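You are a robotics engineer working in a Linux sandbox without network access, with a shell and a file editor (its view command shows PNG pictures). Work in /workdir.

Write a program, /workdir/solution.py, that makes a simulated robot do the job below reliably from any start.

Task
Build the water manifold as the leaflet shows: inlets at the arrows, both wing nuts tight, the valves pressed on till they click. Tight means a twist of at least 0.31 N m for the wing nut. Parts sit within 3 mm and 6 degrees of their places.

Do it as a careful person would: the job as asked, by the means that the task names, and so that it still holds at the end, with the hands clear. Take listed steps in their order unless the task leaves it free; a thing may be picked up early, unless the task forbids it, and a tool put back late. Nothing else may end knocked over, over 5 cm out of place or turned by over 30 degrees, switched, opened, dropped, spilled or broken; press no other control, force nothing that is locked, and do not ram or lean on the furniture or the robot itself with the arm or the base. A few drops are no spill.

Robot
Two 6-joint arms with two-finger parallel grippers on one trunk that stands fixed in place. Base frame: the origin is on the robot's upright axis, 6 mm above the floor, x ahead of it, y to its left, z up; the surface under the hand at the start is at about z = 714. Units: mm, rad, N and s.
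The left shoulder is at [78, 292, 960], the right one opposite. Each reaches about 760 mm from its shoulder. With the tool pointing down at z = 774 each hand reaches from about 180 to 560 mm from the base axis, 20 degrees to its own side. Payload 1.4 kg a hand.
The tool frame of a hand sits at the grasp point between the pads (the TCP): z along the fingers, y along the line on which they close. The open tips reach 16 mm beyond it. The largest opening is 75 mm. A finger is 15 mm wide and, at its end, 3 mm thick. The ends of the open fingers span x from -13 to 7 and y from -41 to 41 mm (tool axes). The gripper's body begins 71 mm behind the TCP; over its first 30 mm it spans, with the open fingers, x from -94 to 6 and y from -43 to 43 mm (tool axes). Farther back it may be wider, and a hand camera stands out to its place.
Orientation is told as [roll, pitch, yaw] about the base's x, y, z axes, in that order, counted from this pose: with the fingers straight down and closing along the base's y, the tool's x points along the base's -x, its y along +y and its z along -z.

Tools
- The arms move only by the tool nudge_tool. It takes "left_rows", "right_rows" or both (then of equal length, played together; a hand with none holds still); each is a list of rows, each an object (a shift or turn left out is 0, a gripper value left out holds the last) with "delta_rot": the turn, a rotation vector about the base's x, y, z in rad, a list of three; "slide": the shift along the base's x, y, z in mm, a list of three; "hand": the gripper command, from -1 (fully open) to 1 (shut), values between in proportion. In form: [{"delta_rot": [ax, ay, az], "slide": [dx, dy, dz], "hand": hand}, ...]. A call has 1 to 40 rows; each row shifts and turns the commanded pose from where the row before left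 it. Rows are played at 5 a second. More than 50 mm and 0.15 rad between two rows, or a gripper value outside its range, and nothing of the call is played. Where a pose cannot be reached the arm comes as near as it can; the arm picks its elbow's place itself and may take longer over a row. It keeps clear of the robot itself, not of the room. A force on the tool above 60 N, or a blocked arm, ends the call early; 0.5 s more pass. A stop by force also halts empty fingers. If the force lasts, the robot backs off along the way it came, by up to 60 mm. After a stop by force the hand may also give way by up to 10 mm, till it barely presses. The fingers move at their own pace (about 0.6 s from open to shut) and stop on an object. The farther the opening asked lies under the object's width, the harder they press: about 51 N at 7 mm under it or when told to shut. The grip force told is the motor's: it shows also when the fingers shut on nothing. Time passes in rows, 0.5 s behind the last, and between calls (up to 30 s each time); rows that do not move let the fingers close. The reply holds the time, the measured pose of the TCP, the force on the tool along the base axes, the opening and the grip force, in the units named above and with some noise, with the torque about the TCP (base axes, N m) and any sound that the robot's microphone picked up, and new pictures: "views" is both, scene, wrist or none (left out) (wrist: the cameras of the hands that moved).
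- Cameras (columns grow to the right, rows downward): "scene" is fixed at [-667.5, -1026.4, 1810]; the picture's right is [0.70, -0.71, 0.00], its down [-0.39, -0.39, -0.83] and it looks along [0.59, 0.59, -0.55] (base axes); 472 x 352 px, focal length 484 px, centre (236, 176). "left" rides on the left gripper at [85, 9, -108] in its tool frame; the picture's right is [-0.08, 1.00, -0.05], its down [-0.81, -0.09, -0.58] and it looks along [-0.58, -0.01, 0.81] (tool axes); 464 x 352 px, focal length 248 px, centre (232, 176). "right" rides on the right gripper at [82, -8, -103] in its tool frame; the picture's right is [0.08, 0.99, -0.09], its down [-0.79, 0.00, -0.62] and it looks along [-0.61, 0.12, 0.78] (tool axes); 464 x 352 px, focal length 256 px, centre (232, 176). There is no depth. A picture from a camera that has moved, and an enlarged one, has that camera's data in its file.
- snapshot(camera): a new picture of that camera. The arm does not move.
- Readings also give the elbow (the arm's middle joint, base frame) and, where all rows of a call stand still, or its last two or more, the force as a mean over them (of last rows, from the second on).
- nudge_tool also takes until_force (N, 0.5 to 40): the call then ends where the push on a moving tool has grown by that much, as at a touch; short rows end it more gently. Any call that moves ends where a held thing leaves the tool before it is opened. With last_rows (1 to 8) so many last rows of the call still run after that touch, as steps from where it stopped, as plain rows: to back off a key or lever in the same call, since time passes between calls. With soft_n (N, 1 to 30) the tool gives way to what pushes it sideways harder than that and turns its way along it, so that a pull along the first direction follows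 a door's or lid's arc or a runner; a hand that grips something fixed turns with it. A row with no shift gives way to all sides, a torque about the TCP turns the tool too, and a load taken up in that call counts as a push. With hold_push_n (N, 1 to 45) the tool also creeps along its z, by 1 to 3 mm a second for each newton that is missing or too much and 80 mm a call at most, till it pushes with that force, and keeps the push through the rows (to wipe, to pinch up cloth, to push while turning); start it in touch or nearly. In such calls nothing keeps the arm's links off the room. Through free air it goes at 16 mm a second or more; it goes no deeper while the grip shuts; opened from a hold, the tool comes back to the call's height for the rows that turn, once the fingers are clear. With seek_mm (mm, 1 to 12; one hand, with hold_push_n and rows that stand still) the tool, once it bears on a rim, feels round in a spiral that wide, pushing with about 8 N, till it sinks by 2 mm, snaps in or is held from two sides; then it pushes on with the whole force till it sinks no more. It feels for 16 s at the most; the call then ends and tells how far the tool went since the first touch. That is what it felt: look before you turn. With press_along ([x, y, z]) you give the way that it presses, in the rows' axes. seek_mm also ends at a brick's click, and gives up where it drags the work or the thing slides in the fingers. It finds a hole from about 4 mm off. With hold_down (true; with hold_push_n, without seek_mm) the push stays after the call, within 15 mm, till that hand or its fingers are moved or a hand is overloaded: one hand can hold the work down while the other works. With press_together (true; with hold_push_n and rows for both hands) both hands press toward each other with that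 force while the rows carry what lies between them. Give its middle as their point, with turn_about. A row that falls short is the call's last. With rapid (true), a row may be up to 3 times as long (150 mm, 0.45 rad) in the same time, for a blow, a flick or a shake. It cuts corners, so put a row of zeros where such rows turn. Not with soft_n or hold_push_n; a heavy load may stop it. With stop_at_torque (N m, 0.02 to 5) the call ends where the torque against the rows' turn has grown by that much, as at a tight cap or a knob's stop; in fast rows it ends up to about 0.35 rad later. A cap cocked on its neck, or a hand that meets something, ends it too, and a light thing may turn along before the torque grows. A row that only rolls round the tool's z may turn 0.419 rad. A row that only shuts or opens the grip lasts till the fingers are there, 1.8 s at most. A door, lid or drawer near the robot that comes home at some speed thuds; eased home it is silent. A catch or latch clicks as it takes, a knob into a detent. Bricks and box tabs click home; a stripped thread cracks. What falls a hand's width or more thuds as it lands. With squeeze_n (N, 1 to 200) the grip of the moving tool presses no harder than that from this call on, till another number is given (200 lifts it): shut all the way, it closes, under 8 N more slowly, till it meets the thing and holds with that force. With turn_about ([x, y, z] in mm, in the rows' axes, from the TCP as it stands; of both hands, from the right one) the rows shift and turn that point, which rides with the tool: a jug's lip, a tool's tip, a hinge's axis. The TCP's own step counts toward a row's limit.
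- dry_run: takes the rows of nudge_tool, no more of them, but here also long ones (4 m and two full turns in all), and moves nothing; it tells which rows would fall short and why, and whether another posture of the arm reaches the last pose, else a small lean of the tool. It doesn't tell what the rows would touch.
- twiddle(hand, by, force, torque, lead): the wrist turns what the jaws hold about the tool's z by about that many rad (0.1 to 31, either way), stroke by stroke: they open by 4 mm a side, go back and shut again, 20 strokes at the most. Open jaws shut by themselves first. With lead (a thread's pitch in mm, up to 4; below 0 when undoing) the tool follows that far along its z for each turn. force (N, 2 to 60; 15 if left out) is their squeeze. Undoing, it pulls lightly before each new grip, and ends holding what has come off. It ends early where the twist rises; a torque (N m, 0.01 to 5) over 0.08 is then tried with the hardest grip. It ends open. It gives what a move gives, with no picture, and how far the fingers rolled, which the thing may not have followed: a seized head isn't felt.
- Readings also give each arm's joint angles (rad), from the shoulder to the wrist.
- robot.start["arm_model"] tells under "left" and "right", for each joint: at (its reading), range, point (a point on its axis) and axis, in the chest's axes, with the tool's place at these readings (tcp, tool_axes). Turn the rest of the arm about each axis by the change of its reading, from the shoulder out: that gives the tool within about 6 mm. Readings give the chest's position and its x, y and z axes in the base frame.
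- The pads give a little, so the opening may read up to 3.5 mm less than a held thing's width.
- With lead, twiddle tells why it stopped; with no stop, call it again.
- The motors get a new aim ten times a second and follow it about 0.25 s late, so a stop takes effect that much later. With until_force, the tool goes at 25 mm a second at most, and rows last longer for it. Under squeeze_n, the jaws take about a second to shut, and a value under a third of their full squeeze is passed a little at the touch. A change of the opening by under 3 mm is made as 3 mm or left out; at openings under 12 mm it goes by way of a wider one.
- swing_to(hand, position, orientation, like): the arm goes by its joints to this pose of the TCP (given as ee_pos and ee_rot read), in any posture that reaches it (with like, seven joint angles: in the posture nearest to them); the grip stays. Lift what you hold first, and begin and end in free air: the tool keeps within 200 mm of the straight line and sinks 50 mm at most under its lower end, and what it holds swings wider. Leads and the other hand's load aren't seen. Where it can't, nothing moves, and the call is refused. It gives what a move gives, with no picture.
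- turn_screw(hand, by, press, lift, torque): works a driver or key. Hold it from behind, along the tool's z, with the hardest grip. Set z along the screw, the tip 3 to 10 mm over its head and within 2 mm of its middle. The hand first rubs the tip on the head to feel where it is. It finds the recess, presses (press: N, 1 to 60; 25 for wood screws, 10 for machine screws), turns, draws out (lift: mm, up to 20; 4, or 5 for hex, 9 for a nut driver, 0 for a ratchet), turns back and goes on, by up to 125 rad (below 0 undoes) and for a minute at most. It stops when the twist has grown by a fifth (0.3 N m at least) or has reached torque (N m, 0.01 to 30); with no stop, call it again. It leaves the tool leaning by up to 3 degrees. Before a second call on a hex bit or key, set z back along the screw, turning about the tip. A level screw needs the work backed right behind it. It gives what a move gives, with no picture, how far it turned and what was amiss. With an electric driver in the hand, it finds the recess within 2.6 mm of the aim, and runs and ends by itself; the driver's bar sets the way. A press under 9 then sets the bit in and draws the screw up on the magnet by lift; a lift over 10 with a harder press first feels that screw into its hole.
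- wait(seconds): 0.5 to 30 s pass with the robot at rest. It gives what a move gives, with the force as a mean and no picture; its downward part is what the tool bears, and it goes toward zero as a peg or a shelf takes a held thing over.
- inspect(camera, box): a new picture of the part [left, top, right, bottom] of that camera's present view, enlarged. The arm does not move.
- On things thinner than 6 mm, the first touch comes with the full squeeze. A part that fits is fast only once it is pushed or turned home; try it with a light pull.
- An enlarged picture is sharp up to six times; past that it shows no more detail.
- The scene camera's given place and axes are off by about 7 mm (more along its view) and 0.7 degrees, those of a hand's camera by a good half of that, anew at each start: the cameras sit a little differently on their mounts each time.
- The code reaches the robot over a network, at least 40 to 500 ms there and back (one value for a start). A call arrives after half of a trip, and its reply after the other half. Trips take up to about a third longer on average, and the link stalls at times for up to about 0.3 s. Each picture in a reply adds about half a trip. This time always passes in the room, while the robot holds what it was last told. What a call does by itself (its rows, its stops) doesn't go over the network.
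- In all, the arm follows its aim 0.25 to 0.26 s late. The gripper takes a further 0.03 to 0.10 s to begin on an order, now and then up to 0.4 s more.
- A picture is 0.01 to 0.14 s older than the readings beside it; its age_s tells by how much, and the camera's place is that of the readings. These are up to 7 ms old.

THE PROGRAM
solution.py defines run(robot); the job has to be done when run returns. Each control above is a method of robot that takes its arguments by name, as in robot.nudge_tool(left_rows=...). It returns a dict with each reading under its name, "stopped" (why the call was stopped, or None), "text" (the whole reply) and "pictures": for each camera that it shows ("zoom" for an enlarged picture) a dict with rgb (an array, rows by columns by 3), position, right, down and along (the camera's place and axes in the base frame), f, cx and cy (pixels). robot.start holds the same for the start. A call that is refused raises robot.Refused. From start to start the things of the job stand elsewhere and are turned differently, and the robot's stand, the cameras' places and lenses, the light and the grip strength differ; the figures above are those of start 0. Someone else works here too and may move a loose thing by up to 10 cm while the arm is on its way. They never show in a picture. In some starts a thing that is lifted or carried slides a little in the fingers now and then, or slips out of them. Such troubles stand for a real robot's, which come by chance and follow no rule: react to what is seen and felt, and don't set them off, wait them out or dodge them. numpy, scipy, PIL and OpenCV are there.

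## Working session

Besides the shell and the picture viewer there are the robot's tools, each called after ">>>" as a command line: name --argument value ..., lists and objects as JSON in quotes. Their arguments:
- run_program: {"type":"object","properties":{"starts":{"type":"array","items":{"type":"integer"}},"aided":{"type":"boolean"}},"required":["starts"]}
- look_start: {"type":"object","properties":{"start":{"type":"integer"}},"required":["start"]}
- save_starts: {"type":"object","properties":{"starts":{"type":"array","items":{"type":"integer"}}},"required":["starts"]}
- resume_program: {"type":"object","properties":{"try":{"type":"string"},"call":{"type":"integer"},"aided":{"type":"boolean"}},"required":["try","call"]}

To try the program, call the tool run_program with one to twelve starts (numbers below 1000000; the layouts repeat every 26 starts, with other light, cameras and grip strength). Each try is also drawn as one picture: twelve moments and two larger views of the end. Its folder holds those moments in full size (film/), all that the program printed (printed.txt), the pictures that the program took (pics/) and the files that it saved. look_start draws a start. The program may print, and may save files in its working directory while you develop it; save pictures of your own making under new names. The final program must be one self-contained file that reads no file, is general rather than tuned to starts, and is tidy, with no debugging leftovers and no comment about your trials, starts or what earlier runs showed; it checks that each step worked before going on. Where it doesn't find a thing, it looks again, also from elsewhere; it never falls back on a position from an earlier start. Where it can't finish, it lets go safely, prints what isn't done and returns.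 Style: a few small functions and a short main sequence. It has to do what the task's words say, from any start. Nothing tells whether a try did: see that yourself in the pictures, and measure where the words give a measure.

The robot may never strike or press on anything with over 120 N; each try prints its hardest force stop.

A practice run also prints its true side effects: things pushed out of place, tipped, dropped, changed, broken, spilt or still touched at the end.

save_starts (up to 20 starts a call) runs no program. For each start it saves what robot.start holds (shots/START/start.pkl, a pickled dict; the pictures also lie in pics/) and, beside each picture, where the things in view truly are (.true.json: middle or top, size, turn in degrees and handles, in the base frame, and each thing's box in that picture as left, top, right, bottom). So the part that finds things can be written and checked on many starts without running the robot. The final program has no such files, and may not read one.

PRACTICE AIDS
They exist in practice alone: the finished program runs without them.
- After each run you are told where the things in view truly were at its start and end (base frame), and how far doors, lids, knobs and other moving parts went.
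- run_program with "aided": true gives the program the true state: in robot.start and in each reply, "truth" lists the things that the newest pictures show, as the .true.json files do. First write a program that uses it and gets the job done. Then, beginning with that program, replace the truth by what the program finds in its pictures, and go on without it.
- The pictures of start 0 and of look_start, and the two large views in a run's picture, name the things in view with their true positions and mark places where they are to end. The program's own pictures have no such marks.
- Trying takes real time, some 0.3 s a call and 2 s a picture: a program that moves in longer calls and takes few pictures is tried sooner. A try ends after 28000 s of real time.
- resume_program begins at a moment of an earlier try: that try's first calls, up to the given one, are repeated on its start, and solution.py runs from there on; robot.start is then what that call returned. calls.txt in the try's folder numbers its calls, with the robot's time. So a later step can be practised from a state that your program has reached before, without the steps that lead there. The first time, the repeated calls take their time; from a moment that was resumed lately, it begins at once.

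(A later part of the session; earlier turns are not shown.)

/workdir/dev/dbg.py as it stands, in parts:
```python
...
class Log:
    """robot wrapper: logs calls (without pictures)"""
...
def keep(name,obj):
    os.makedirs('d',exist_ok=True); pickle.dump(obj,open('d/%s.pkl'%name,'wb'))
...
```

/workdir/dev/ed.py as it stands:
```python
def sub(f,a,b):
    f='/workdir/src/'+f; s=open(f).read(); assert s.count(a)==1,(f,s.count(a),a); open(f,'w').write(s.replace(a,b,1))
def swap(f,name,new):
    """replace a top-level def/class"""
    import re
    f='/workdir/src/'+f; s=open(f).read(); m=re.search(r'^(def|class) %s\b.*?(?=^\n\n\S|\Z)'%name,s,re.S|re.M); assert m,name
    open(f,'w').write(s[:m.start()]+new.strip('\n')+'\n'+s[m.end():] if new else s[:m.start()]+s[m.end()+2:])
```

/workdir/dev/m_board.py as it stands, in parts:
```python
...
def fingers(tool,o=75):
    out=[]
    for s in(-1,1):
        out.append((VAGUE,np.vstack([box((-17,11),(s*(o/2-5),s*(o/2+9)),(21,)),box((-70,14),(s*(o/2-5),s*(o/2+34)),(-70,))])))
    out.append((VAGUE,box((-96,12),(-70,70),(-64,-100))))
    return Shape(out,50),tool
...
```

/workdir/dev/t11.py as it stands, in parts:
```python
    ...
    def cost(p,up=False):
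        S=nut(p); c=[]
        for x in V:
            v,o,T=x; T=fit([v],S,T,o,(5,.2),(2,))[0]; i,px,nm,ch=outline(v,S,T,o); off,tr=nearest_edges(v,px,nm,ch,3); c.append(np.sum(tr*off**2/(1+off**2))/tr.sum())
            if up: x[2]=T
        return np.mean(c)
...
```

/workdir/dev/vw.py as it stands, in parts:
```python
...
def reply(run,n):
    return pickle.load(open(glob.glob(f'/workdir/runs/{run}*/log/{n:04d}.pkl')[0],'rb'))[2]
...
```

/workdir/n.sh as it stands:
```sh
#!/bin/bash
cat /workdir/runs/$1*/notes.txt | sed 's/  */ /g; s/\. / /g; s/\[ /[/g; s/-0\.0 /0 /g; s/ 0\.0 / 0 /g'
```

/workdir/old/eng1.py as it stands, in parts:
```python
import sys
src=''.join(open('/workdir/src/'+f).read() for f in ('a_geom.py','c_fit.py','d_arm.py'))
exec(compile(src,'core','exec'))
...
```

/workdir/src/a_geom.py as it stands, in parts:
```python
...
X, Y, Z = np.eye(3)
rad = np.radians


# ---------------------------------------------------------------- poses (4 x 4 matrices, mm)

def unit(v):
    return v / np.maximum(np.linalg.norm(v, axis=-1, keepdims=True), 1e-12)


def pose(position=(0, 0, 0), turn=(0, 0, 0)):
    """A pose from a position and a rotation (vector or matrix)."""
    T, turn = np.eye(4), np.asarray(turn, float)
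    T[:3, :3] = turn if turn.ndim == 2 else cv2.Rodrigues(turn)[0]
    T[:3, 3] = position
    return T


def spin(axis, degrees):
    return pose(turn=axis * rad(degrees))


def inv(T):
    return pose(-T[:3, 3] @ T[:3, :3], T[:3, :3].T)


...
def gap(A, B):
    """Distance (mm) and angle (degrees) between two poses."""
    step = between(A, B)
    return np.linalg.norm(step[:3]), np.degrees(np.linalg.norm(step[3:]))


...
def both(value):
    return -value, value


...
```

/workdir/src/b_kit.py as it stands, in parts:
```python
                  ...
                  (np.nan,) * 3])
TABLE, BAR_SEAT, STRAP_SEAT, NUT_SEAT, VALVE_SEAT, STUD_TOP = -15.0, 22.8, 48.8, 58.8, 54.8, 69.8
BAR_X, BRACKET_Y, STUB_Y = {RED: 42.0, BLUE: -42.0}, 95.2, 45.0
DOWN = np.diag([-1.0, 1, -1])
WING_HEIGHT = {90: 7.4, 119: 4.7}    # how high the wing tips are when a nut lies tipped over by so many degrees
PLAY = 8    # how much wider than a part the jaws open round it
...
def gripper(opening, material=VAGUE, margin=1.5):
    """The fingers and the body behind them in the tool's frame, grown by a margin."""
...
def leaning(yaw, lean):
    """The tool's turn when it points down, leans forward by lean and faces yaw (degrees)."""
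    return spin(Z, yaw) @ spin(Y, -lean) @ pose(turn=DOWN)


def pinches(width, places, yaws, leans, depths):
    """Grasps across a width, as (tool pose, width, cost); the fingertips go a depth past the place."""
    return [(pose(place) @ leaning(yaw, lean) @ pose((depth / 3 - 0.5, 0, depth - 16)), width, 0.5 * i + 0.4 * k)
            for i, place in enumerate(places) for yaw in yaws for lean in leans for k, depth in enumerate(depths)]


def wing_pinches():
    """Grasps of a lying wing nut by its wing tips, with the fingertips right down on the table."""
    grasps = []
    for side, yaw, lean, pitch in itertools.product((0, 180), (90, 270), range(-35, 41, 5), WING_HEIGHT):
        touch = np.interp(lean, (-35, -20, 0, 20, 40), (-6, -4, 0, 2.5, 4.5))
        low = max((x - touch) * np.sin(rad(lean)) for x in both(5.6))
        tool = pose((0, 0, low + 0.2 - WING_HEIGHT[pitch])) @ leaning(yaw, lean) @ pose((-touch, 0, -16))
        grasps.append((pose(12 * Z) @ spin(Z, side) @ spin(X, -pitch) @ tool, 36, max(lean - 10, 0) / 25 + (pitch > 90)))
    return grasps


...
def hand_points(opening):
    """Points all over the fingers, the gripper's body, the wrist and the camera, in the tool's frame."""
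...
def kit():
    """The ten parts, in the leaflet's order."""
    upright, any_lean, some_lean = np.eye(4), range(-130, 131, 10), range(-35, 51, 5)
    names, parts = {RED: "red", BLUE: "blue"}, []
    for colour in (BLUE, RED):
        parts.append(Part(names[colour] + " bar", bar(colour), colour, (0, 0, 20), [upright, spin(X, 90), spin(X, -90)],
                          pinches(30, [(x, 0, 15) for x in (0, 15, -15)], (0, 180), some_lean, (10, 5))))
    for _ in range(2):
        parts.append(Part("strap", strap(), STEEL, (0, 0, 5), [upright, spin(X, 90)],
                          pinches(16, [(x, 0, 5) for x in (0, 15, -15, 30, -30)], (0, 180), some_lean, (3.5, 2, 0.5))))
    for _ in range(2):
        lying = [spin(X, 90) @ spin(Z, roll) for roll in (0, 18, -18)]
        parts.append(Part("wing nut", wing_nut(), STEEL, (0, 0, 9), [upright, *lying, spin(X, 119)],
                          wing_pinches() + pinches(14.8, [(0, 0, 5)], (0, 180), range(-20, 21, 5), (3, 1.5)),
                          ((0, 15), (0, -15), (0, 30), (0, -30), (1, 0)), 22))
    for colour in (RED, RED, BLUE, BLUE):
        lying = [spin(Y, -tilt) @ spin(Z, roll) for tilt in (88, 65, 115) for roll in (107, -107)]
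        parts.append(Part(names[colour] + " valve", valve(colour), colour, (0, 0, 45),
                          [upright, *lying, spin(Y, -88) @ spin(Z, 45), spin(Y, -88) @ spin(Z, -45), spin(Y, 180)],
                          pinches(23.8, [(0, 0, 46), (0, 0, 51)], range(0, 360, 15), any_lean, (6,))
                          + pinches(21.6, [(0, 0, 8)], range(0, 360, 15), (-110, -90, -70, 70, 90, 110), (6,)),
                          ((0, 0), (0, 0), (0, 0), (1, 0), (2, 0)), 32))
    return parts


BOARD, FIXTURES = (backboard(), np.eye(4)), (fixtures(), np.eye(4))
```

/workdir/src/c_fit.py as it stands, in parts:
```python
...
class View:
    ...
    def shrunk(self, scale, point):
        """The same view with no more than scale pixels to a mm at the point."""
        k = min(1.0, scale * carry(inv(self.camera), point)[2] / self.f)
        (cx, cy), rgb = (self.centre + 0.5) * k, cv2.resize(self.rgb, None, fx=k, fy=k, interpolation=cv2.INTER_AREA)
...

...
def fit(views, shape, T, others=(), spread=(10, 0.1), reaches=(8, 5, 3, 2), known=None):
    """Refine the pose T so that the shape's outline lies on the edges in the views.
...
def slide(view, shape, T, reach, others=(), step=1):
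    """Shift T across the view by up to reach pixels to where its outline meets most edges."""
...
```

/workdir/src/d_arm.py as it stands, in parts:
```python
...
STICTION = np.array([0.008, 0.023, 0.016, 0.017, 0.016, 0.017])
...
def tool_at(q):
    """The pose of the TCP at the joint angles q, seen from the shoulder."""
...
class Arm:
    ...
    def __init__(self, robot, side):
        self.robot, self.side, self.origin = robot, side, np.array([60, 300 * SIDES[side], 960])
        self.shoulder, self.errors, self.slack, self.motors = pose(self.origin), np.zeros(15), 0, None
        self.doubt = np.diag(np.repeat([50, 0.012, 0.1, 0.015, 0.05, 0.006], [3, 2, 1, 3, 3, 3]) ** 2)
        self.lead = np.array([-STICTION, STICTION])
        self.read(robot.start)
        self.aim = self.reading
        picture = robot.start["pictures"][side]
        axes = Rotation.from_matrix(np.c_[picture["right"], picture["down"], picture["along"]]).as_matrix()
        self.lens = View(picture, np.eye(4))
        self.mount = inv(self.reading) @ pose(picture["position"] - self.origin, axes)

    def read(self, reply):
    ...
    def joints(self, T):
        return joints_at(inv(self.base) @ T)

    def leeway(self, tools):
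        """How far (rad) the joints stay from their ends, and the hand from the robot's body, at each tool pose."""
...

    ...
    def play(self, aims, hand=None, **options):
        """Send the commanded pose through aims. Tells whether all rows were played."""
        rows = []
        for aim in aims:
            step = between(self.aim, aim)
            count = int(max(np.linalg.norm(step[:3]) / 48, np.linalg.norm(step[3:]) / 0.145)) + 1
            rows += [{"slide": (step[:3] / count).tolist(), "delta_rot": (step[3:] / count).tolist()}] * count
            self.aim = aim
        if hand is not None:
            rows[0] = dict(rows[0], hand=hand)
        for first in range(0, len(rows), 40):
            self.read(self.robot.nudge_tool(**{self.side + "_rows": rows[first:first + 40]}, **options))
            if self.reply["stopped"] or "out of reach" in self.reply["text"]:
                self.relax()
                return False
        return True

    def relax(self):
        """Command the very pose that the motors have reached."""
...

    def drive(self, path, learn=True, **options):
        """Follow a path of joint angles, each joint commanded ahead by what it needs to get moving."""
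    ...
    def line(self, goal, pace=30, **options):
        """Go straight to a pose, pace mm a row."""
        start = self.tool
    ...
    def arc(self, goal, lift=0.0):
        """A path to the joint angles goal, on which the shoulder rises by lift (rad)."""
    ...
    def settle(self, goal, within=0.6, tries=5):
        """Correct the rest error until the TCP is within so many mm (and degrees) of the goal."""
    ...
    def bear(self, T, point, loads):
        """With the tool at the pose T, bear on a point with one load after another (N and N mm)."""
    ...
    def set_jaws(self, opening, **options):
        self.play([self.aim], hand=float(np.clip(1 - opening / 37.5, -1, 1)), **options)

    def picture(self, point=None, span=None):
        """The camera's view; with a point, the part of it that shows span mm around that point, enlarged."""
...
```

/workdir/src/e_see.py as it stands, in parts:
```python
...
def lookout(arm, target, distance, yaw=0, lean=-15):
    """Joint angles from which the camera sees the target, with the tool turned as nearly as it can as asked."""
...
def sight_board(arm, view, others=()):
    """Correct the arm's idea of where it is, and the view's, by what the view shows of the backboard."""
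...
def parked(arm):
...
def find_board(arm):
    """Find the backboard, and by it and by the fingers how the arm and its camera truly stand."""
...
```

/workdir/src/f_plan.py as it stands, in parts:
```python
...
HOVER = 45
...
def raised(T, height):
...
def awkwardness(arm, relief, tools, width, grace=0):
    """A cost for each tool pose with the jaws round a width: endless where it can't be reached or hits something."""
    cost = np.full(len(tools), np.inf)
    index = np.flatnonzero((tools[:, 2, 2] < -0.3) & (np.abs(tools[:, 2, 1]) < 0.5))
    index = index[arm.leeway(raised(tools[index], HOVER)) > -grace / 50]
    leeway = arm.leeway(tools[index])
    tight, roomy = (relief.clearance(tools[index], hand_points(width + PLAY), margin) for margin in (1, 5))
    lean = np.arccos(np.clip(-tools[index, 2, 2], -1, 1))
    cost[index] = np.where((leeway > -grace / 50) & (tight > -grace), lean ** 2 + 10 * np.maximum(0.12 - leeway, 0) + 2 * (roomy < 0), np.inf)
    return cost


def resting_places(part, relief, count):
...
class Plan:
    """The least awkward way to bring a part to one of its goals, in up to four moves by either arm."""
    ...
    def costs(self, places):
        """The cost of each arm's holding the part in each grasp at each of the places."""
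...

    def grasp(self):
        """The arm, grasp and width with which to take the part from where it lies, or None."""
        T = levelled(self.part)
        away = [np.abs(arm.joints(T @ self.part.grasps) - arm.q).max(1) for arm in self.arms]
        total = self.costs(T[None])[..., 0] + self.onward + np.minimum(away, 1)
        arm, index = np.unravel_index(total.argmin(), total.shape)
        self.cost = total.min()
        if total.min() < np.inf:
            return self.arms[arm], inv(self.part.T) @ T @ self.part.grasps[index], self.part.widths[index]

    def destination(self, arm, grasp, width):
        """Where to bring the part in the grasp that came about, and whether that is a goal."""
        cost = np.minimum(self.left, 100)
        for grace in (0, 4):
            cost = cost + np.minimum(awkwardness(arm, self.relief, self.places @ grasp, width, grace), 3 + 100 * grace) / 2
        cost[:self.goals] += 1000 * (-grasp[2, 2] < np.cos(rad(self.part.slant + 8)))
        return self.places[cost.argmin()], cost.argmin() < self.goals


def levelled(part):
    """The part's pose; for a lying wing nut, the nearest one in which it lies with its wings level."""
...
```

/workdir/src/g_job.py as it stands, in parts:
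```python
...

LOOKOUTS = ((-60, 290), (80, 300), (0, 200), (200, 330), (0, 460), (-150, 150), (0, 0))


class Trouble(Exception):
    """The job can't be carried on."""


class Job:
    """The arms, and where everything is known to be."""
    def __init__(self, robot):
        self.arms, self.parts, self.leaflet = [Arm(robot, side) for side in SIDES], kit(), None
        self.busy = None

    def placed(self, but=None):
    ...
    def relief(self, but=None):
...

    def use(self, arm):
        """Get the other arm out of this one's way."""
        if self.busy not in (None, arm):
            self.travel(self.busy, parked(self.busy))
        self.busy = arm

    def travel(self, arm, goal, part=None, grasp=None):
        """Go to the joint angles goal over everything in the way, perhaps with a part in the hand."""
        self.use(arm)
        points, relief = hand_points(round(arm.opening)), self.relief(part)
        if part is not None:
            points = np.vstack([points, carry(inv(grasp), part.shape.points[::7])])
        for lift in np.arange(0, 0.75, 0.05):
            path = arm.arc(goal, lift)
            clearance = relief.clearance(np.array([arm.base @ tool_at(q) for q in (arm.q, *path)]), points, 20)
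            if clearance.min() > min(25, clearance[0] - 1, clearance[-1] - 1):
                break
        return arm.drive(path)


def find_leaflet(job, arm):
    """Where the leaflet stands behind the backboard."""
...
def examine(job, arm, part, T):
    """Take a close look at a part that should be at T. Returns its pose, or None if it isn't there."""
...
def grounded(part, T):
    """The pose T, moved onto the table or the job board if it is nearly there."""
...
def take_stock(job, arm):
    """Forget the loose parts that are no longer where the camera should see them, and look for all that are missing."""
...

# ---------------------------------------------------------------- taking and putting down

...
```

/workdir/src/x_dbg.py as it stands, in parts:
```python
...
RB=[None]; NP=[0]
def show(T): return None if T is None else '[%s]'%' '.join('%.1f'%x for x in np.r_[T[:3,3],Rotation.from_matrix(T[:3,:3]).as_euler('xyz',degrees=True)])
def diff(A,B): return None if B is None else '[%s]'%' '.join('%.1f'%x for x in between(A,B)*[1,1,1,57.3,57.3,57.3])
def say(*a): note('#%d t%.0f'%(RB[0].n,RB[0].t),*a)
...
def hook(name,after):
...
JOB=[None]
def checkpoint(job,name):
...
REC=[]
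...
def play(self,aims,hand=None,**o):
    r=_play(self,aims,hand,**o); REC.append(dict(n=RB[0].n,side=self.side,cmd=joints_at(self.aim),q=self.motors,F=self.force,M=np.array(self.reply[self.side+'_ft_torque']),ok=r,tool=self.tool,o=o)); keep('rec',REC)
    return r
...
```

>>> resume_program --try "032_start0" --call 298

```text
start 0: the program ran to its end; ended at 520 s after 34 calls; force stops 1, the hardest at 62 N; side effects: none; picture: runs/033_start0/film.png
truly, at the start (base frame, mm): red manifold bar middle [402.0, 173.0, 752.0], turned -178.0 degrees; blue manifold bar middle [415.0, -237.0, 752.0], turned -178.0 degrees; clamp strap middle [426.0, 224.0, 742.0], turned 89.0 degrees; clamp strap middle [455.0, -297.0, 742.0], turned 93.0 degrees; wing nut middle [288.0, 261.0, 736.0], turned -115.0 degrees; wing nut middle [318.0, -321.0, 736.0], turned -37.0 degrees; red valve middle [340.0, 351.0, 724.0], turned -89.0 degrees; red valve middle [457.0, 287.0, 739.0], turned 144.0 degrees; blue valve middle [472.0, -338.0, 756.0], turned -80.0 degrees; blue valve middle [583.0, -347.0, 724.0], turned -16.0 degrees; manifold backboard middle [409.0, -32.0, 763.0], turned -88.0 degrees; manifold job board middle [409.0, -32.0, 726.0], turned -88.0 degrees; work light middle [158.0, -712.0, 882.0], turned -42.0 degrees
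truly, at the end (base frame, mm): red manifold bar middle [451.0, -22.0, 775.0], turned -88.0 degrees; blue manifold bar middle [368.0, -25.0, 775.0], turned -88.0 degrees; clamp strap middle [406.0, 64.0, 783.0], turned 92.0 degrees; clamp strap middle [414.0, -126.0, 783.0], turned 92.0 degrees; wing nut middle [287.0, 259.0, 736.0], turned -115.0 degrees; wing nut middle [413.0, -126.0, 803.0], turned 3.0 degrees; red valve middle [340.0, 351.0, 724.0], turned -89.0 degrees; red valve middle [458.0, 287.0, 739.0], turned 144.0 degrees; blue valve middle [365.0, -78.0, 813.0], turned -88.0 degrees; blue valve middle [583.0, -347.0, 724.0], turned -16.0 degrees; manifold backboard middle [410.0, -31.0, 763.0], turned -88.0 degrees; manifold job board middle [409.0, -31.0, 726.0], turned -88.0 degrees; manifold leaflet middle [674.0, -54.0, 846.0], turned -89.0 degrees
```

```bash
cd /workdir && ./n.sh 033 | sed 's/ M \[.* o / o /' | grep -v 'sight\|CHECK'| head -70
```

```text
#299 t454 f-2 [-0.4 -0.1 3.0 0.1 -0.1 0.0] F [0.4 0.8 -2.3] o 23.1
#300 t455 f-4 [-0.8 0.4 6.5 0.2 0.2 -0.0] F [0.8 -1.4 -3 ] o 23.1
#301 t456 f0 [0.3 0.5 1.0 0.1 0 -0.0] F [-0.6 0.2 1.4] o 23.1
#302 t459 f10 [0.2 -0.3 -0.9 -0.2 0.1 -0.0] F [0.1 -0.3 13.1] o 23.1
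#303 t462 f28 [-1.9 -2.3 -6.6 -0.8 0.8 -0.0] F [-0.4 -1 28.3] o 23.1
#304 t466 f0 [-0.4 0.2 0.5 -0.1 0 0.1] F [2.4 0.9 -1.9] o 23.1
#305 t467 f-2 [-0.4 0.3 6.2 0.1 -0.3 0.1] F [1.6 0.5 -1.5] o 23.1
#306 t468 f-4 [-0.7 0 7.0 0.5 0 -0.1] F [-0.5 0 -3.3] o 23.1
#307 t471 f10 [0.3 -0.2 -0.7 -0.2 -0.1 0.1] F [-0.7 -0.6 10.9] o 23.1
#308 t474 f30 [-2.4 -2.4 -7.7 -0.9 0.7 0.0] F [0.2 0 30.2] o 23.1
#309 t476 f32 [-2.5 -2.5 -7.9 -0.9 0.7 0.0] F [-1.1 0.8 31.3] o 23.1
#310 t477 f34 [-2.6 -2.7 -8.2 -1.0 0.8 0.2] F [0 0.3 31.9] o 23.1
#311 t478 TEXT heard: snap []
#311 t478 f36 [-2.7 -2.7 -9.3 -1.0 0.8 0.1] F [-1 0.1 33.8] o 23.1
#312 t480 f38 [-2.7 -2.7 -9.5 -1.0 0.8 0.1] F [-0.8 1.3 35.7] o 23.1
#313 t481 f40 [-2.7 -2.8 -10.0 -1.1 0.9 0.1] F [-2.4 -0.4 36.8] o 23.1
#314 t486 f0 [-0.6 -0.3 -1.1 -0.3 0.1 0.1] F [0.4 -0.5 -4.5] o 23.1
#315 t488 f-2 [-0.5 -0.3 -0.7 -0.2 0.1 0.1] F [-0.1 0.2 -5.2] o 23.1
#316 t489 f-4 [-0.7 -0.1 -0.5 -0.2 0.1 0.1] F [0.5 0.9 -6 ] o 23.1
#317 t490 f-7 [-1.4 -0.9 3.5 -0.1 0.1 0.0] F [0.4 0.9 -7.1] o 23.1
#318 t492 f0 [-0.1 -0.9 -0.3 -0.3 0 -0.1] F [0.8 -0.3 1.3] o 23.1
#319 t498 f50 [-2.8 -4.1 -10.6 -1.3 0.9 0.2] F [-0.5 -0.1 46.1] o 23.1
#320 t500 f56 [-3.3 -3.3 -11.2 -1.3 0.8 0.3] F [-0.1 -1 51.6] o 23.1
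#321 t502 f62 [-3.4 -3.5 -11.8 -1.4 0.9 0.3] F [1.4 0.3 56.9] o 23.1
#322 t503 TEXT stops so far: 1, the hardest at 62 N | stopped in row 6 (right hand): the force on the tool passed its limit at 62 N (the readings are from after the stop) []
#323 t504 TEXT stops so far: 1, the hardest at 62 N []
#323 t504 f68 [-0.4 -0.3 -2.3 -0.3 -0.2 0.3] F [-0.4 0.5 3 ] o 23.1
#324 t513 TEXT stops so far: 1, the hardest at 62 N []
#324 t513 f0 [-1.4 -0.7 -0.8 -0.2 -0.3 0.2] F [0.4 -0.2 -3.8] o 23.1
#325 t514 TEXT stops so far: 1, the hardest at 62 N []
#326 t515 TEXT stops so far: 1, the hardest at 62 N []
#327 t516 TEXT stops so far: 1, the hardest at 62 N []
#327 t516 swing [-1.91 0.46 -5.12] [-0.23 0.23 0.06]
#328 t516 TEXT stops so far: 1, the hardest at 62 N []
#328 t516 swing [-0.34 3.29 -3.09] [0 0 -0.17]
#329 t517 TEXT stops so far: 1, the hardest at 62 N []
#329 t517 swing [-1.33 -0.98 5.03] [0.46 -0.63 0.06]
#330 t518 TEXT stops so far: 1, the hardest at 62 N []
#330 t518 swing [2.23 1.55 -0.98] [0 0.11 0 ]
#331 t519 TEXT stops so far: 1, the hardest at 62 N []
#331 t519 swing [-0.15 -1.66 -1.51] [-0.68 0.68 0.11]
#332 t520 TEXT stops so far: 1, the hardest at 62 N []
#332 t520 swing [1.36 0.39 -0.27] [-0.06 0.11 0 ]
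```

```bash
cd /workdir/dev && python3 - <<'EOF'
from ed import *
s=open('/workdir/src/g_job.py').read(); s=s[:s.index('# ---------------------------------------------------------------- taking and putting down')].rstrip('\n')+'\n'; open('/workdir/src/g_job.py','w').write(s)
sub('g_job.py','''class Trouble(Exception):
    """The job can't be carried on."""


''','')
sub('a_geom.py','''rad = np.radians
''','''rad = np.radians


class Trouble(Exception):
    """The job can't be carried on."""


class Slipped(Exception):
    """The part has left the fingers."""
''')
sub('g_job.py','''        for lift in np.arange(0, 0.75, 0.05):
            path = arm.arc(goal, lift)
            clearance = relief.clearance(np.array([arm.base @ tool_at(q) for q in (arm.q, *path)]), points, 20)
            if clearance.min() > min(25, clearance[0] - 1, clearance[-1] - 1):
                break
        return arm.drive(path)
''','''        for least in (0, 0.25):
            for lift in np.arange(least, 0.75, 0.05):
                path = arm.arc(goal, lift)
                clearance = relief.clearance(np.array([arm.base @ tool_at(q) for q in (arm.q, *path)]), points, 20)
                if clearance.min() > min(25, clearance[0] - 1, clearance[-1] - 1):
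                    break
            if arm.drive(path):
                return True
        arm.shunned.append(goal)
        return False
''')
swap('g_job.py','survey','''
def survey(job, enough):
    """Look over the table until enough() parts are found: first where one was lost, in the end from other sides."""
    for yaw, places in ((0, job.lost), (60, job.lost), (0, LOOKOUTS), (-60, job.lost + LOOKOUTS), (60, LOOKOUTS)):
        for x, y in places:
            if enough():
                return
            arm = job.arms[int(y < 0)]
            job.travel(arm, lookout(arm, (x, y, 0), 360 - abs(yaw), yaw))
            take_stock(job, arm)
''')
sub('g_job.py','LOOKOUTS = ((-60, 290), (80, 300), (0, 200), (200, 330), (0, 460), (-150, 150), (0, 0))',
'LOOKOUTS = [(-20, -270), (90, -300), (-20, 270), (90, 300), (-120, 330), (0, 460), (200, 330), (-150, 120), (0, 0),\n            (-150, -120), (-120, -330), (0, -460), (200, -330)]')
sub('g_job.py','        self.busy = None\n','        self.busy, self.lost = None, []\n')
sub('g_job.py','    def use(self, arm):','''    def lose(self, part, T):
        part.T, self.lost = None, [T[:2, 3], *self.lost[:1]]

    def use(self, arm):''')
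sub('d_arm.py','''                self.relax()
''','''                slipped = "left the tool" in self.reply["text"]
                self.relax()
                if slipped:
                    raise Slipped
''')
sub('d_arm.py','self.lead = np.array([-STICTION, STICTION])','self.lead, self.shunned, self.news = np.array([-STICTION, STICTION]), [], ""')
sub('d_arm.py','''            if self.reply["stopped"] or "out of reach" in self.reply["text"]:
                slipped = "left the tool" in self.reply["text"]
                self.relax()
                if slipped:''','''            self.news = self.reply["text"]
            if self.reply["stopped"] or "out of reach" in self.news:
                self.relax()
                if "left the tool" in self.news:''')
sub('f_plan.py','''np.inf)
    return cost
''','''np.inf)
    for q in arm.shunned:
        cost[index] += 2 * (np.abs(arm.joints(raised(tools[index], HOVER)) - q).max(1) < 0.15)
    return cost
''')
sub('b_kit.py','TABLE, BAR_SEAT, STRAP_SEAT, NUT_SEAT, VALVE_SEAT, STUD_TOP = -15.0, 22.8, 48.8, 58.8, 54.8, 69.8','TABLE, BAR_SEAT, STRAP_SEAT, NUT_SEAT, VALVE_SEAT, THREAD_START, STUD_TOP = -15.0, 22.8, 48.8, 58.8, 58.5, 65.0, 69.8')
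EOF
cat > ../src/h_move.py <<'EOF'


# ---------------------------------------------------------------- taking and putting down

class Hold:
    """A part in a hand."""

    def __init__(self, job, arm, part, grasp, width):
        self.job, self.arm, self.part, self.grasp, self.width = job, arm, part, grasp, width

    T = property(lambda self: self.arm.tool @ inv(self.grasp))

    def check(self):
        """See where the hand is and how the part sits in it."""
        if self.arm.opening < self.width - 7:
            raise Slipped
        sight_board(self.arm, self.arm.picture(), [(self.part.shape, self.T), *self.job.placed(self.part)])
        seen = examine(self.job, self.arm, self.part, self.T)
        if seen is not None:
            self.grasp = inv(seen) @ self.arm.tool

    def wiggle(self):
        """Bear down lightly on the part while nudging it round and to and fro."""
        k = np.arange(1, 17)
        swell, none = np.sqrt(np.sin(np.pi * k / 17)), np.zeros(16)
        self.arm.bear(self.arm.tool, self.T[:3, 3], np.c_[1.5 * swell * np.cos(1.26 * k), 1.5 * swell * np.sin(1.26 * k),
                                                          -np.minimum(k, 4), none, none, 300 * swell * np.sin(0.79 * k)])

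    def lower(self, place, wiggles):
        """Let the part down to the place, wiggling where it catches. Returns how far above the place it stays."""
        for _ in range(10):
            before = self.T[2, 3] - place[2, 3]
            self.arm.line(raised(place, max(before - 8, -2)) @ self.grasp, 2, learn=False)
            height = self.T[2, 3] - place[2, 3]
            if height < 1.5 or (before - height < 3 and not wiggles):
                break
            if before - height < 3:
                self.wiggle()
                wiggles -= 1
        return height

    def let_go(self):
        """Open the jaws, rise, and see where the part has stayed."""
        job, arm, part = self.job, self.arm, self.part
        part.T = self.T
        arm.bear(arm.tool, part.T[:3, 3], np.zeros((1, 6)))
        arm.set_jaws(roomy_opening(job.relief(part), part, self.grasp, self.width))
        arm.line(hover(job.relief(part), arm.tool, 75), 8)
        arm.set_jaws(75)
        sight_board(arm, arm.picture(), job.placed())
        locate(job, arm, part)


def locate(job, arm, part):
    """Note where a close look shows the part to be. Returns the pose as seen, or None if the part is gone."""
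    seen = examine(job, arm, part, part.T)
    if seen is None:
        job.lose(part, part.T)
    else:
        part.T = grounded(part, seen)
    return seen


def roomy_opening(relief, part, grasp, width):
    """How far the jaws can well open round the part where it lies."""
    for opening in (width + 3 * PLAY, width + 2 * PLAY):
        points = hand_points(opening)
        if relief.clearance((part.T @ grasp)[None], points, 4)[0] > -2 and part.shape.clearance(inv(grasp), points).min() > 2:
            return opening
    return width + PLAY


def hover(relief, T, opening):
    """A pose well above the tool pose T and above all that stands round it."""
    return raised(T, max(HOVER, 12 - relief.clearance(T[None], hand_points(opening), 10)[0]))


def approach(job, plan):
    """Bring a hand over the part and see it from there. Returns the arm, grasp, width and seen pose, or None."""
    part, seen = plan.part, None
    for _ in range(4):
        if part.T is None or (choice := plan.grasp()) is None:
            return None
        arm, grasp, width = choice
        opening = roomy_opening(plan.relief, part, grasp, width)
        above = hover(plan.relief, part.T @ grasp, opening)
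        arm.set_jaws(opening)
        if seen is not None and max(gap(arm.tool, above)) < 12:
            return arm, grasp, width, seen
        seen = locate(job, arm, part) if job.travel(arm, arm.joints(above)) else None


def take(job, plan):
    """Pick the part up. Returns the hold, or None if that failed."""
    part, found = plan.part, approach(job, plan)
    if found is None:
        return None
    arm, grasp, width, seen = found
    by_wings, above = width == WING_SPAN, hover(plan.relief, seen @ grasp, width + PLAY)
    for height, within in ((22, 1.2), (3 * by_wings, 0.7)):
        arm.line(raised(seen @ grasp, height), 6)
        arm.settle(raised(seen @ grasp, height), within, 2)
    if by_wings:
        arm.line(raised(seen @ grasp, -3), 2, learn=False)
    job.lose(part, part.T)
    arm.set_jaws(0, squeeze_n=12 if by_wings else 200)
    reached = inv(seen) @ arm.tool
    reached[:3, 3] += grasp[:3, 1] * ((grasp - reached)[:3, 3] @ grasp[:3, 1])
    held = abs(arm.opening - width + 1) < 4
    if not held:
        arm.shunned.append(arm.joints(above))
        arm.set_jaws(max(width, arm.opening) + PLAY)
    arm.line(above, 10)
    return Hold(job, arm, part, reached, width) if held else None


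def deliver(plan, hold):
    """Carry the part to its seat or to a resting place, and leave it there. Tells whether it went home."""
    for _ in range(6):
        hold.check()
        place, is_seat = plan.destination(hold.arm, hold.grasp, hold.width)
        above = hover(plan.relief, place @ hold.grasp, hold.width)
        if max(gap(hold.arm.tool, above)) > 20:
            hold.job.travel(hold.arm, hold.arm.joints(above), hold.part, hold.grasp)
        elif not is_seat:
            hold.arm.line(raised(place, 8) @ hold.grasp, 6)
            hold.lower(place, 0)
            hold.let_go()
            return False
        elif insert(hold, place):
            home = "valve" not in hold.part.name or press_home(hold)
            hold.let_go()
            return home
        else:
            hold.arm.line(above, 6)
            hold.arm.shunned.append(hold.arm.q)
            plan.left[:plan.goals] = np.inf
    raise Trouble(f"no place for the {hold.part.name} could be reached")


# ---------------------------------------------------------------- fitting

def insert(hold, seat):
    """Set the part into its seat, trying a little to each side where it catches. Tells whether it went in."""
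    clear = min(STUD_TOP + 5 - seat[2, 3], 30)
    for x, y in ((0, 0), (0, 0), (1.2, 0), (-1.2, 0), (0, 1.5), (0, -1.5)):
        place = pose((x, y, 0)) @ seat
        hold.arm.line(raised(place, clear + 2) @ hold.grasp, 5)
        hold.check()
        hold.arm.settle(raised(place, clear) @ hold.grasp)
        if hold.lower(place, 2) < 3.2 and gap(hold.T, seat)[0] < 6:
            return True
    return False


def press_home(hold):
    """Press the valve down harder and harder until it clicks. Tells whether it did."""
    arm, start, point = hold.arm, hold.arm.tool, hold.T[:3, 3]
    for force in range(8, 57, 8):
        went = arm.bear(start, point, np.outer(np.arange(force - 6, force + 1, 2), (0, 0, -1, 0, 0, 0)))
        clicked = "snap" in arm.news or "click" in arm.news
        if clicked or not went:
            break
    arm.bear(start, point, np.outer(np.arange(force if went else 8, 5, -3), (0, 0, -1, 0, 0, 0)))
    return clicked


def stroke_poses(arm, stud):
    """Tool poses round the stud, by their yaw in degrees, each as upright as the arm can reach."""
    ahead = np.degrees(np.arctan2(*(stud - arm.base[:3, 3])[1::-1]))
    poses = {}
    for turn in range(-96, 109, 6):
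        tools = np.array([pose(stud) @ spin(Z, ahead) @ spin(Y, -lean) @ leaning(turn, 0) @ pose((0.5, 0, -16)) for lean in range(20)])
        poses[ahead + turn] = tools[np.argmax(np.minimum(arm.leeway(raised(tools, 10)), 0.02))]
    return poses


def sight_nut(job, arm, nut):
    """Note how the nut stands on its stud."""
    sight_board(arm, arm.picture(), job.placed(nut))
    middle, others = nut.T[:3, 3] + 9 * Z, [(gripper(arm.opening), arm.tool), BOARD, *job.placed(nut)]
    view = arm.picture(middle, 70).shrunk(2, middle)
    guesses = [slide(view, nut.shape, pose(nut.T[:3, 3]) @ spin(Z, yaw), 8, others) for yaw in range(0, 180, 6)]
    fits = [fit([view], nut.shape, T, others, (2, 0.05), (3, 2, 2))[:2] for T, _ in sorted(guesses, key=lambda g: -g[1])[:4]]
    return max(fits, key=lambda f: f[1])


def tighten(job, nut):
    """Turn the nut down by its hub, half a turn at a time, until the twist is well over what the task asks."""
    stud = np.array([0, np.sign(nut.T[1, 3]) * BRACKET_Y, NUT_SEAT + 3.5])
    arm = min(job.arms, key=lambda arm: np.linalg.norm(arm.base[:3, 3] - stud))
    poses = stroke_poses(arm, stud)
    yaws, tools = np.array(list(poses)), np.array(list(poses.values()))
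    job.travel(arm, arm.joints(raised(tools[30], 30)))
    arm.set_jaws(56)
    at = 30
    for stroke in range(24):
        nut.T = pose((*stud[:2], max(NUT_SEAT, THREAD_START - stroke / 2) + 1))
        seen, share = sight_nut(job, arm, nut)
        first = round((np.degrees(np.arctan2(seen[1, 0], seen[0, 0])) - yaws[4]) % 180 / 6) + 4
        arm.drive(arm.joints(raised(tools[np.linspace(at, first, abs(at - first) + 1).round().astype(int)], 8)))
        arm.line(tools[first], 4)
        arm.settle(tools[first], 2, 2)
        arm.set_jaws(0, squeeze_n=200)
        gripped, tight = abs(arm.opening - HUB + 1) < 2.5, False
        if gripped:
            sink = arm.tool[2, 3] - tools[first, 2, 3] - 2
            arm.drive(arm.joints(raised(tools[first::-1], sink)), learn=False, stop_at_torque=0.8)
            tight = "torque grew" in arm.news and seen[2, 3] < NUT_SEAT + 4
        arm.set_jaws(56)
        if tight:
            arm.line(raised(arm.tool, 30), 8)
            return
        at = np.argmin([gap(arm.tool, tool)[1] for tool in tools])
        arm.drive(arm.joints(raised(tools[np.linspace(at, 30, abs(at - 30) + 1).round().astype(int)], 8)))
        at = 30
    raise Trouble("a wing nut did not get tight")


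def seats(job, part):
    """The poses in which the part may be fitted and that are still free."""
    if "bar" in part.name:
        poses = [pose((BAR_X[part.colour], 0, BAR_SEAT)) @ spin(Z, 90)]
    elif "valve" in part.name:
        poses = [pose((BAR_X[part.colour], y, VALVE_SEAT)) @ spin(Z, 180) for y in both(STUB_Y)]
    else:
        z, step = (STRAP_SEAT, 180) if part.name == "strap" else (THREAD_START, 15)
        poses = [pose((0, y, z)) @ spin(Z, yaw) for y in both(BRACKET_Y) for yaw in range(0, 360, step)]
    taken = [other.T[1, 3] > 0 for other in job.parts if other.fitted and other.name == part.name]
    return [T for T in poses if (T[1, 3] > 0) not in taken]


def install(job, name):
    """Fit the handiest loose part of that name. Returns it."""
    loose = [part for part in job.parts if part.name == name and not part.fitted]
    for move in range(14):
        survey(job, lambda: any(part.T is not None for part in loose))
        plans = [Plan(job.arms, part, job.relief(part), seats(job, part), 150 + 30 * move) for part in loose if part.T is not None]
        if not plans:
            raise Trouble(f"a {name} was not found")
        plan = min(plans, key=Plan.cost)
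        part = plan.part
        try:
            hold = take(job, plan)
            home = hold is not None and deliver(plan, hold)
        except Slipped:
            home = False
            job.lose(part, job.busy.tool)
            job.busy.line(raised(job.busy.tool, 30), 10)
        job.busy.set_jaws(75)
        if home and part.T is not None and any(gap(part.T, T)[0] < 4.5 and gap(part.T, T)[1] < 10 for T in seats(job, part)):
            part.fitted = True
            return part
    raise Trouble(f"a {name} could not be fitted")


# ---------------------------------------------------------------- the job

def get_bearings(job):
    """Find the backboard with both cameras, then the leaflet and the parts."""
    left, right = job.arms
    for arm in job.arms:
        arm.drive(arm.arc(parked(arm)))
    find_board(left)
    find_leaflet(job, left)
    left.drive(left.arc(parked(left)))
    find_board(right)
    job.busy, looks = right, itertools.count()
    survey(job, lambda: next(looks) == len(LOOKOUTS) or len(job.placed()) == len(job.parts))


def run(robot):
    job = Job(robot)
    get_bearings(job)
    for name in [part.name for part in job.parts]:
        part = install(job, name)
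        if name == "wing nut":
            tighten(job, part)
    job.travel(job.busy, parked(job.busy))
EOF
python3 - <<'EOF'
from ed import *
sub('b_kit.py','WING_HEIGHT = {','WING_SPAN, HUB = 36, 14.8\nWING_HEIGHT = {')
sub('b_kit.py','@ tool, 36,','@ tool, WING_SPAN,')
sub('b_kit.py','pinches(14.8,','pinches(HUB,')
sub('f_plan.py','''    def grasp(self):
        """The arm, grasp and width with which to take the part from where it lies, or None."""
        T = levelled(self.part)
        away = [np.abs(arm.joints(T @ self.part.grasps) - arm.q).max(1) for arm in self.arms]
        total = self.costs(T[None])[..., 0] + self.onward + np.minimum(away, 1)
        arm, index = np.unravel_index(total.argmin(), total.shape)
        self.cost = total.min()
''','''    def cost(self):
        return (self.costs(levelled(self.part)[None])[..., 0] + self.onward).min()

    def grasp(self):
        """The arm, grasp and width with which to take the part from where it lies, or None."""
        T = levelled(self.part)
        away = [np.abs(arm.joints(raised(T, HOVER) @ self.part.grasps) - arm.q).max(1) for arm in self.arms]
        total = self.costs(T[None])[..., 0] + self.onward + np.minimum(away, 1)
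        arm, index = np.unravel_index(total.argmin(), total.shape)
''')
sub('f_plan.py','''        cost = np.minimum(self.left, 100)
''','''        cost = np.minimum(np.abs(arm.joints(raised(self.places, HOVER) @ grasp) - arm.q).max(1), 0.5)
        cost += np.r_[self.left[:self.goals], np.minimum(self.left[self.goals:], 100)]
''')
sub('d_arm.py','''        self.play([self.aim], hand=float''','''        if abs(opening - self.opening) > 2:
            self.play([self.aim], hand=float''')
EOF
cat > ../src/x_full.py <<'EOF'

hook('take',lambda h,job,plan:say('take',plan.part.name,h and (h.arm.side,show(h.grasp),float(h.width),h.arm.opening,show(h.arm.tool))))
hook('insert',lambda r,hold,seat:say('insert',r,diff(seat,hold.T)))
hook('press_home',lambda r,hold:say('press',r,show(hold.T)))
hook('sight_nut',lambda r,job,arm,nut:say('nutsight',show(r[0]),'%.2f'%r[1]))
hook('get_bearings',lambda r,job:(say('found',[(p.name,show(p.T)) for p in job.parts]),checkpoint(job,'0')))
hook('install',lambda p,job,name:(say('FITTED',name,show(p.T)),name=='wing nut' or checkpoint(job,str(sum(p.fitted for p in job.parts)))))
hook('tighten',lambda r,job,p:(say('TIGHT'),checkpoint(job,str(sum(p.fitted for p in job.parts)))))
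def mhook(cls,name,after):
    f=getattr(cls,name)
    def g(*a,**k):
        r=f(*a,**k); after(r,*a,**k); return r
    setattr(cls,name,g)
mhook(Hold,'lower',lambda r,h,place,w:say('lower',diff(place,h.T),h.arm.force))
mhook(Hold,'wiggle',lambda r,h:say('wiggle',show(h.T)))
mhook(Plan,'destination',lambda r,pl,*a:say('dest',show(r[0]),r[1]))
mhook(Plan,'cost',lambda r,pl:say('plan',pl.part.name,show(pl.part.T),'%.2f'%r))
mhook(Arm,'bear',lambda r,a,T,p,l:l[-1,2]<-20 and say('bear',l[-1,2],diff(T,a.tool),a.force,a.opening))
_run=run; _Job=Job.__init__
def _init(self,robot): JOB[0]=self; _Job(self,robot)
Job.__init__=_init
def run(robot):
    RB[0]=Log(robot)
    try: _run(RB[0]); say('END')
    except Exception as e:
        import traceback; say('CRASH',repr(e),'' if isinstance(e,Trouble) else traceback.format_exc()[-700:])
    keep('rec',REC)
EOF
cd ..; sed -i "s/; keep('rec',REC)//" src/x_dbg.py; ./mk.sh x_dbg.py x_full.py
```

```text
(no output)
```

>>> run_program --starts '[0,2,7]'

```text
start 0: the program ran to its end; ended at 401 s after 277 calls; force stops 0; side effects: mf nut1 is still touched; picture: runs/034_start0/film.png
truly, at the start (base frame, mm): red manifold bar middle [402.0, 173.0, 752.0], turned -178.0 degrees; blue manifold bar middle [415.0, -237.0, 752.0], turned -178.0 degrees; clamp strap middle [426.0, 224.0, 742.0], turned 89.0 degrees; clamp strap middle [455.0, -297.0, 742.0], turned 93.0 degrees; wing nut middle [288.0, 261.0, 736.0], turned -115.0 degrees; wing nut middle [318.0, -321.0, 736.0], turned -37.0 degrees; red valve middle [340.0, 351.0, 724.0], turned -89.0 degrees; red valve middle [457.0, 287.0, 739.0], turned 144.0 degrees; blue valve middle [472.0, -338.0, 756.0], turned -80.0 degrees; blue valve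 middle [583.0, -347.0, 724.0], turned -16.0 degrees; manifold backboard middle [409.0, -32.0, 763.0], turned -88.0 degrees; manifold job board middle [409.0, -32.0, 726.0], turned -88.0 degrees; work light middle [158.0, -712.0, 882.0], turned -42.0 degrees
truly, at the end (base frame, mm): red manifold bar middle [451.0, -21.0, 775.0], turned -88.0 degrees; blue manifold bar middle [367.0, -24.0, 775.0], turned -88.0 degrees; clamp strap middle [406.0, 63.0, 783.0], turned 92.0 degrees; clamp strap middle [413.0, -126.0, 783.0], turned 92.0 degrees; wing nut middle [260.0, 128.0, 884.0], turned -137.0 degrees; wing nut middle [399.0, -220.0, 738.0], turned 83.0 degrees; red valve middle [340.0, 351.0, 724.0], turned -89.0 degrees; blue valve middle [472.0, -338.0, 756.0], turned -80.0 degrees; blue valve middle [583.0, -347.0, 724.0], turned -16.0 degrees; manifold backboard middle [409.0, -31.0, 763.0], turned -88.0 degrees; manifold job board middle [409.0, -32.0, 726.0], turned -88.0 degrees; work light battery release button middle [15.0, -784.0, 1029.0], slid to -0.0 (shut 0.0, open 3.0)
truly, parts that move: work light battery release button slides from 0 (shut) to 3 (open) mm: -0 at the start, -0 to -0 on the way, -0 at the end

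start 2: the program ran to its end; ended at 387 s after 250 calls; force stops 0; side effects: none; picture: runs/034_start2/film.png
truly, at the start (base frame, mm): red manifold bar middle [421.0, 71.0, 755.0], turned 175.0 degrees; blue manifold bar middle [384.0, -338.0, 755.0], turned 175.0 degrees; clamp strap middle [489.0, 109.0, 745.0], turned -95.0 degrees; clamp strap middle [428.0, -404.0, 742.0], turned -73.0 degrees; wing nut middle [352.0, 250.0, 724.0], turned -111.0 degrees; wing nut middle [291.0, -407.0, 739.0], turned 7.0 degrees; red valve middle [422.0, 272.0, 727.0], turned 93.0 degrees; red valve middle [498.0, 238.0, 734.0], turned 106.0 degrees; blue valve middle [399.0, -473.0, 759.0], turned -98.0 degrees; blue valve middle [457.0, -466.0, 759.0], turned -82.0 degrees; manifold backboard middle [402.0, -134.0, 767.0], turned -95.0 degrees; manifold job board middle [402.0, -134.0, 729.0], turned -95.0 degrees
truly, at the end (base frame, mm): red manifold bar middle [445.0, -128.0, 778.0], turned -95.0 degrees; blue manifold bar middle [362.0, -121.0, 778.0], turned -95.0 degrees; clamp strap middle [412.0, -39.0, 786.0], turned -95.0 degrees; clamp strap middle [394.0, -228.0, 786.0], turned -95.0 degrees; wing nut middle [406.0, -319.0, 741.0], turned 136.0 degrees; red valve middle [422.0, 272.0, 727.0], turned 93.0 degrees; red valve middle [498.0, 238.0, 734.0], turned 106.0 degrees; blue valve middle [399.0, -473.0, 759.0], turned -98.0 degrees; manifold backboard middle [403.0, -133.0, 767.0], turned -95.0 degrees; manifold job board middle [402.0, -134.0, 729.0], turned -95.0 degrees; manifold leaflet middle [663.0, -136.0, 849.0], turned -95.0 degrees

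start 7: the program ran to its end; ended at 166 s after 96 calls; force stops 0; side effects: none; picture: runs/034_start7/film.png
truly, at the start (base frame, mm): red manifold bar middle [528.0, 140.0, 756.0], turned -175.0 degrees; blue manifold bar middle [564.0, -269.0, 756.0], turned -175.0 degrees; clamp strap middle [565.0, 220.0, 745.0], turned 129.0 degrees; clamp strap middle [618.0, -311.0, 745.0], turned 96.0 degrees; wing nut middle [425.0, 261.0, 740.0], turned -111.0 degrees; wing nut middle [484.0, -331.0, 740.0], turned -171.0 degrees; red valve middle [476.0, 332.0, 727.0], turned 168.0 degrees; red valve middle [545.0, 354.0, 727.0], turned -69.0 degrees; blue valve middle [585.0, -402.0, 759.0], turned -70.0 degrees; blue valve middle [684.0, -436.0, 727.0], turned -81.0 degrees; manifold backboard middle [546.0, -64.0, 767.0], turned -85.0 degrees; manifold job board middle [546.0, -64.0, 730.0], turned -85.0 degrees; work light middle [333.0, -757.0, 886.0], turned -39.0 degrees
truly, at the end (base frame, mm): red manifold bar middle [528.0, 140.0, 756.0], turned -175.0 degrees; blue manifold bar middle [503.0, -59.0, 779.0], turned -85.0 degrees; clamp strap middle [565.0, 219.0, 742.0], turned 129.0 degrees; clamp strap middle [618.0, -311.0, 745.0], turned 96.0 degrees; wing nut middle [425.0, 263.0, 739.0], turned -111.0 degrees; wing nut middle [486.0, -331.0, 739.0], turned -171.0 degrees; red valve middle [476.0, 332.0, 727.0], turned 168.0 degrees; red valve middle [545.0, 354.0, 727.0], turned -69.0 degrees; blue valve middle [585.0, -402.0, 759.0], turned -70.0 degrees; blue valve middle [684.0, -436.0, 727.0], turned -81.0 degrees; manifold backboard middle [546.0, -64.0, 767.0], turned -85.0 degrees; manifold job board middle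 [546.0, -64.0, 730.0], turned -85.0 degrees; manifold leaflet middle [801.0, -109.0, 850.0], turned -84.0 degrees
```

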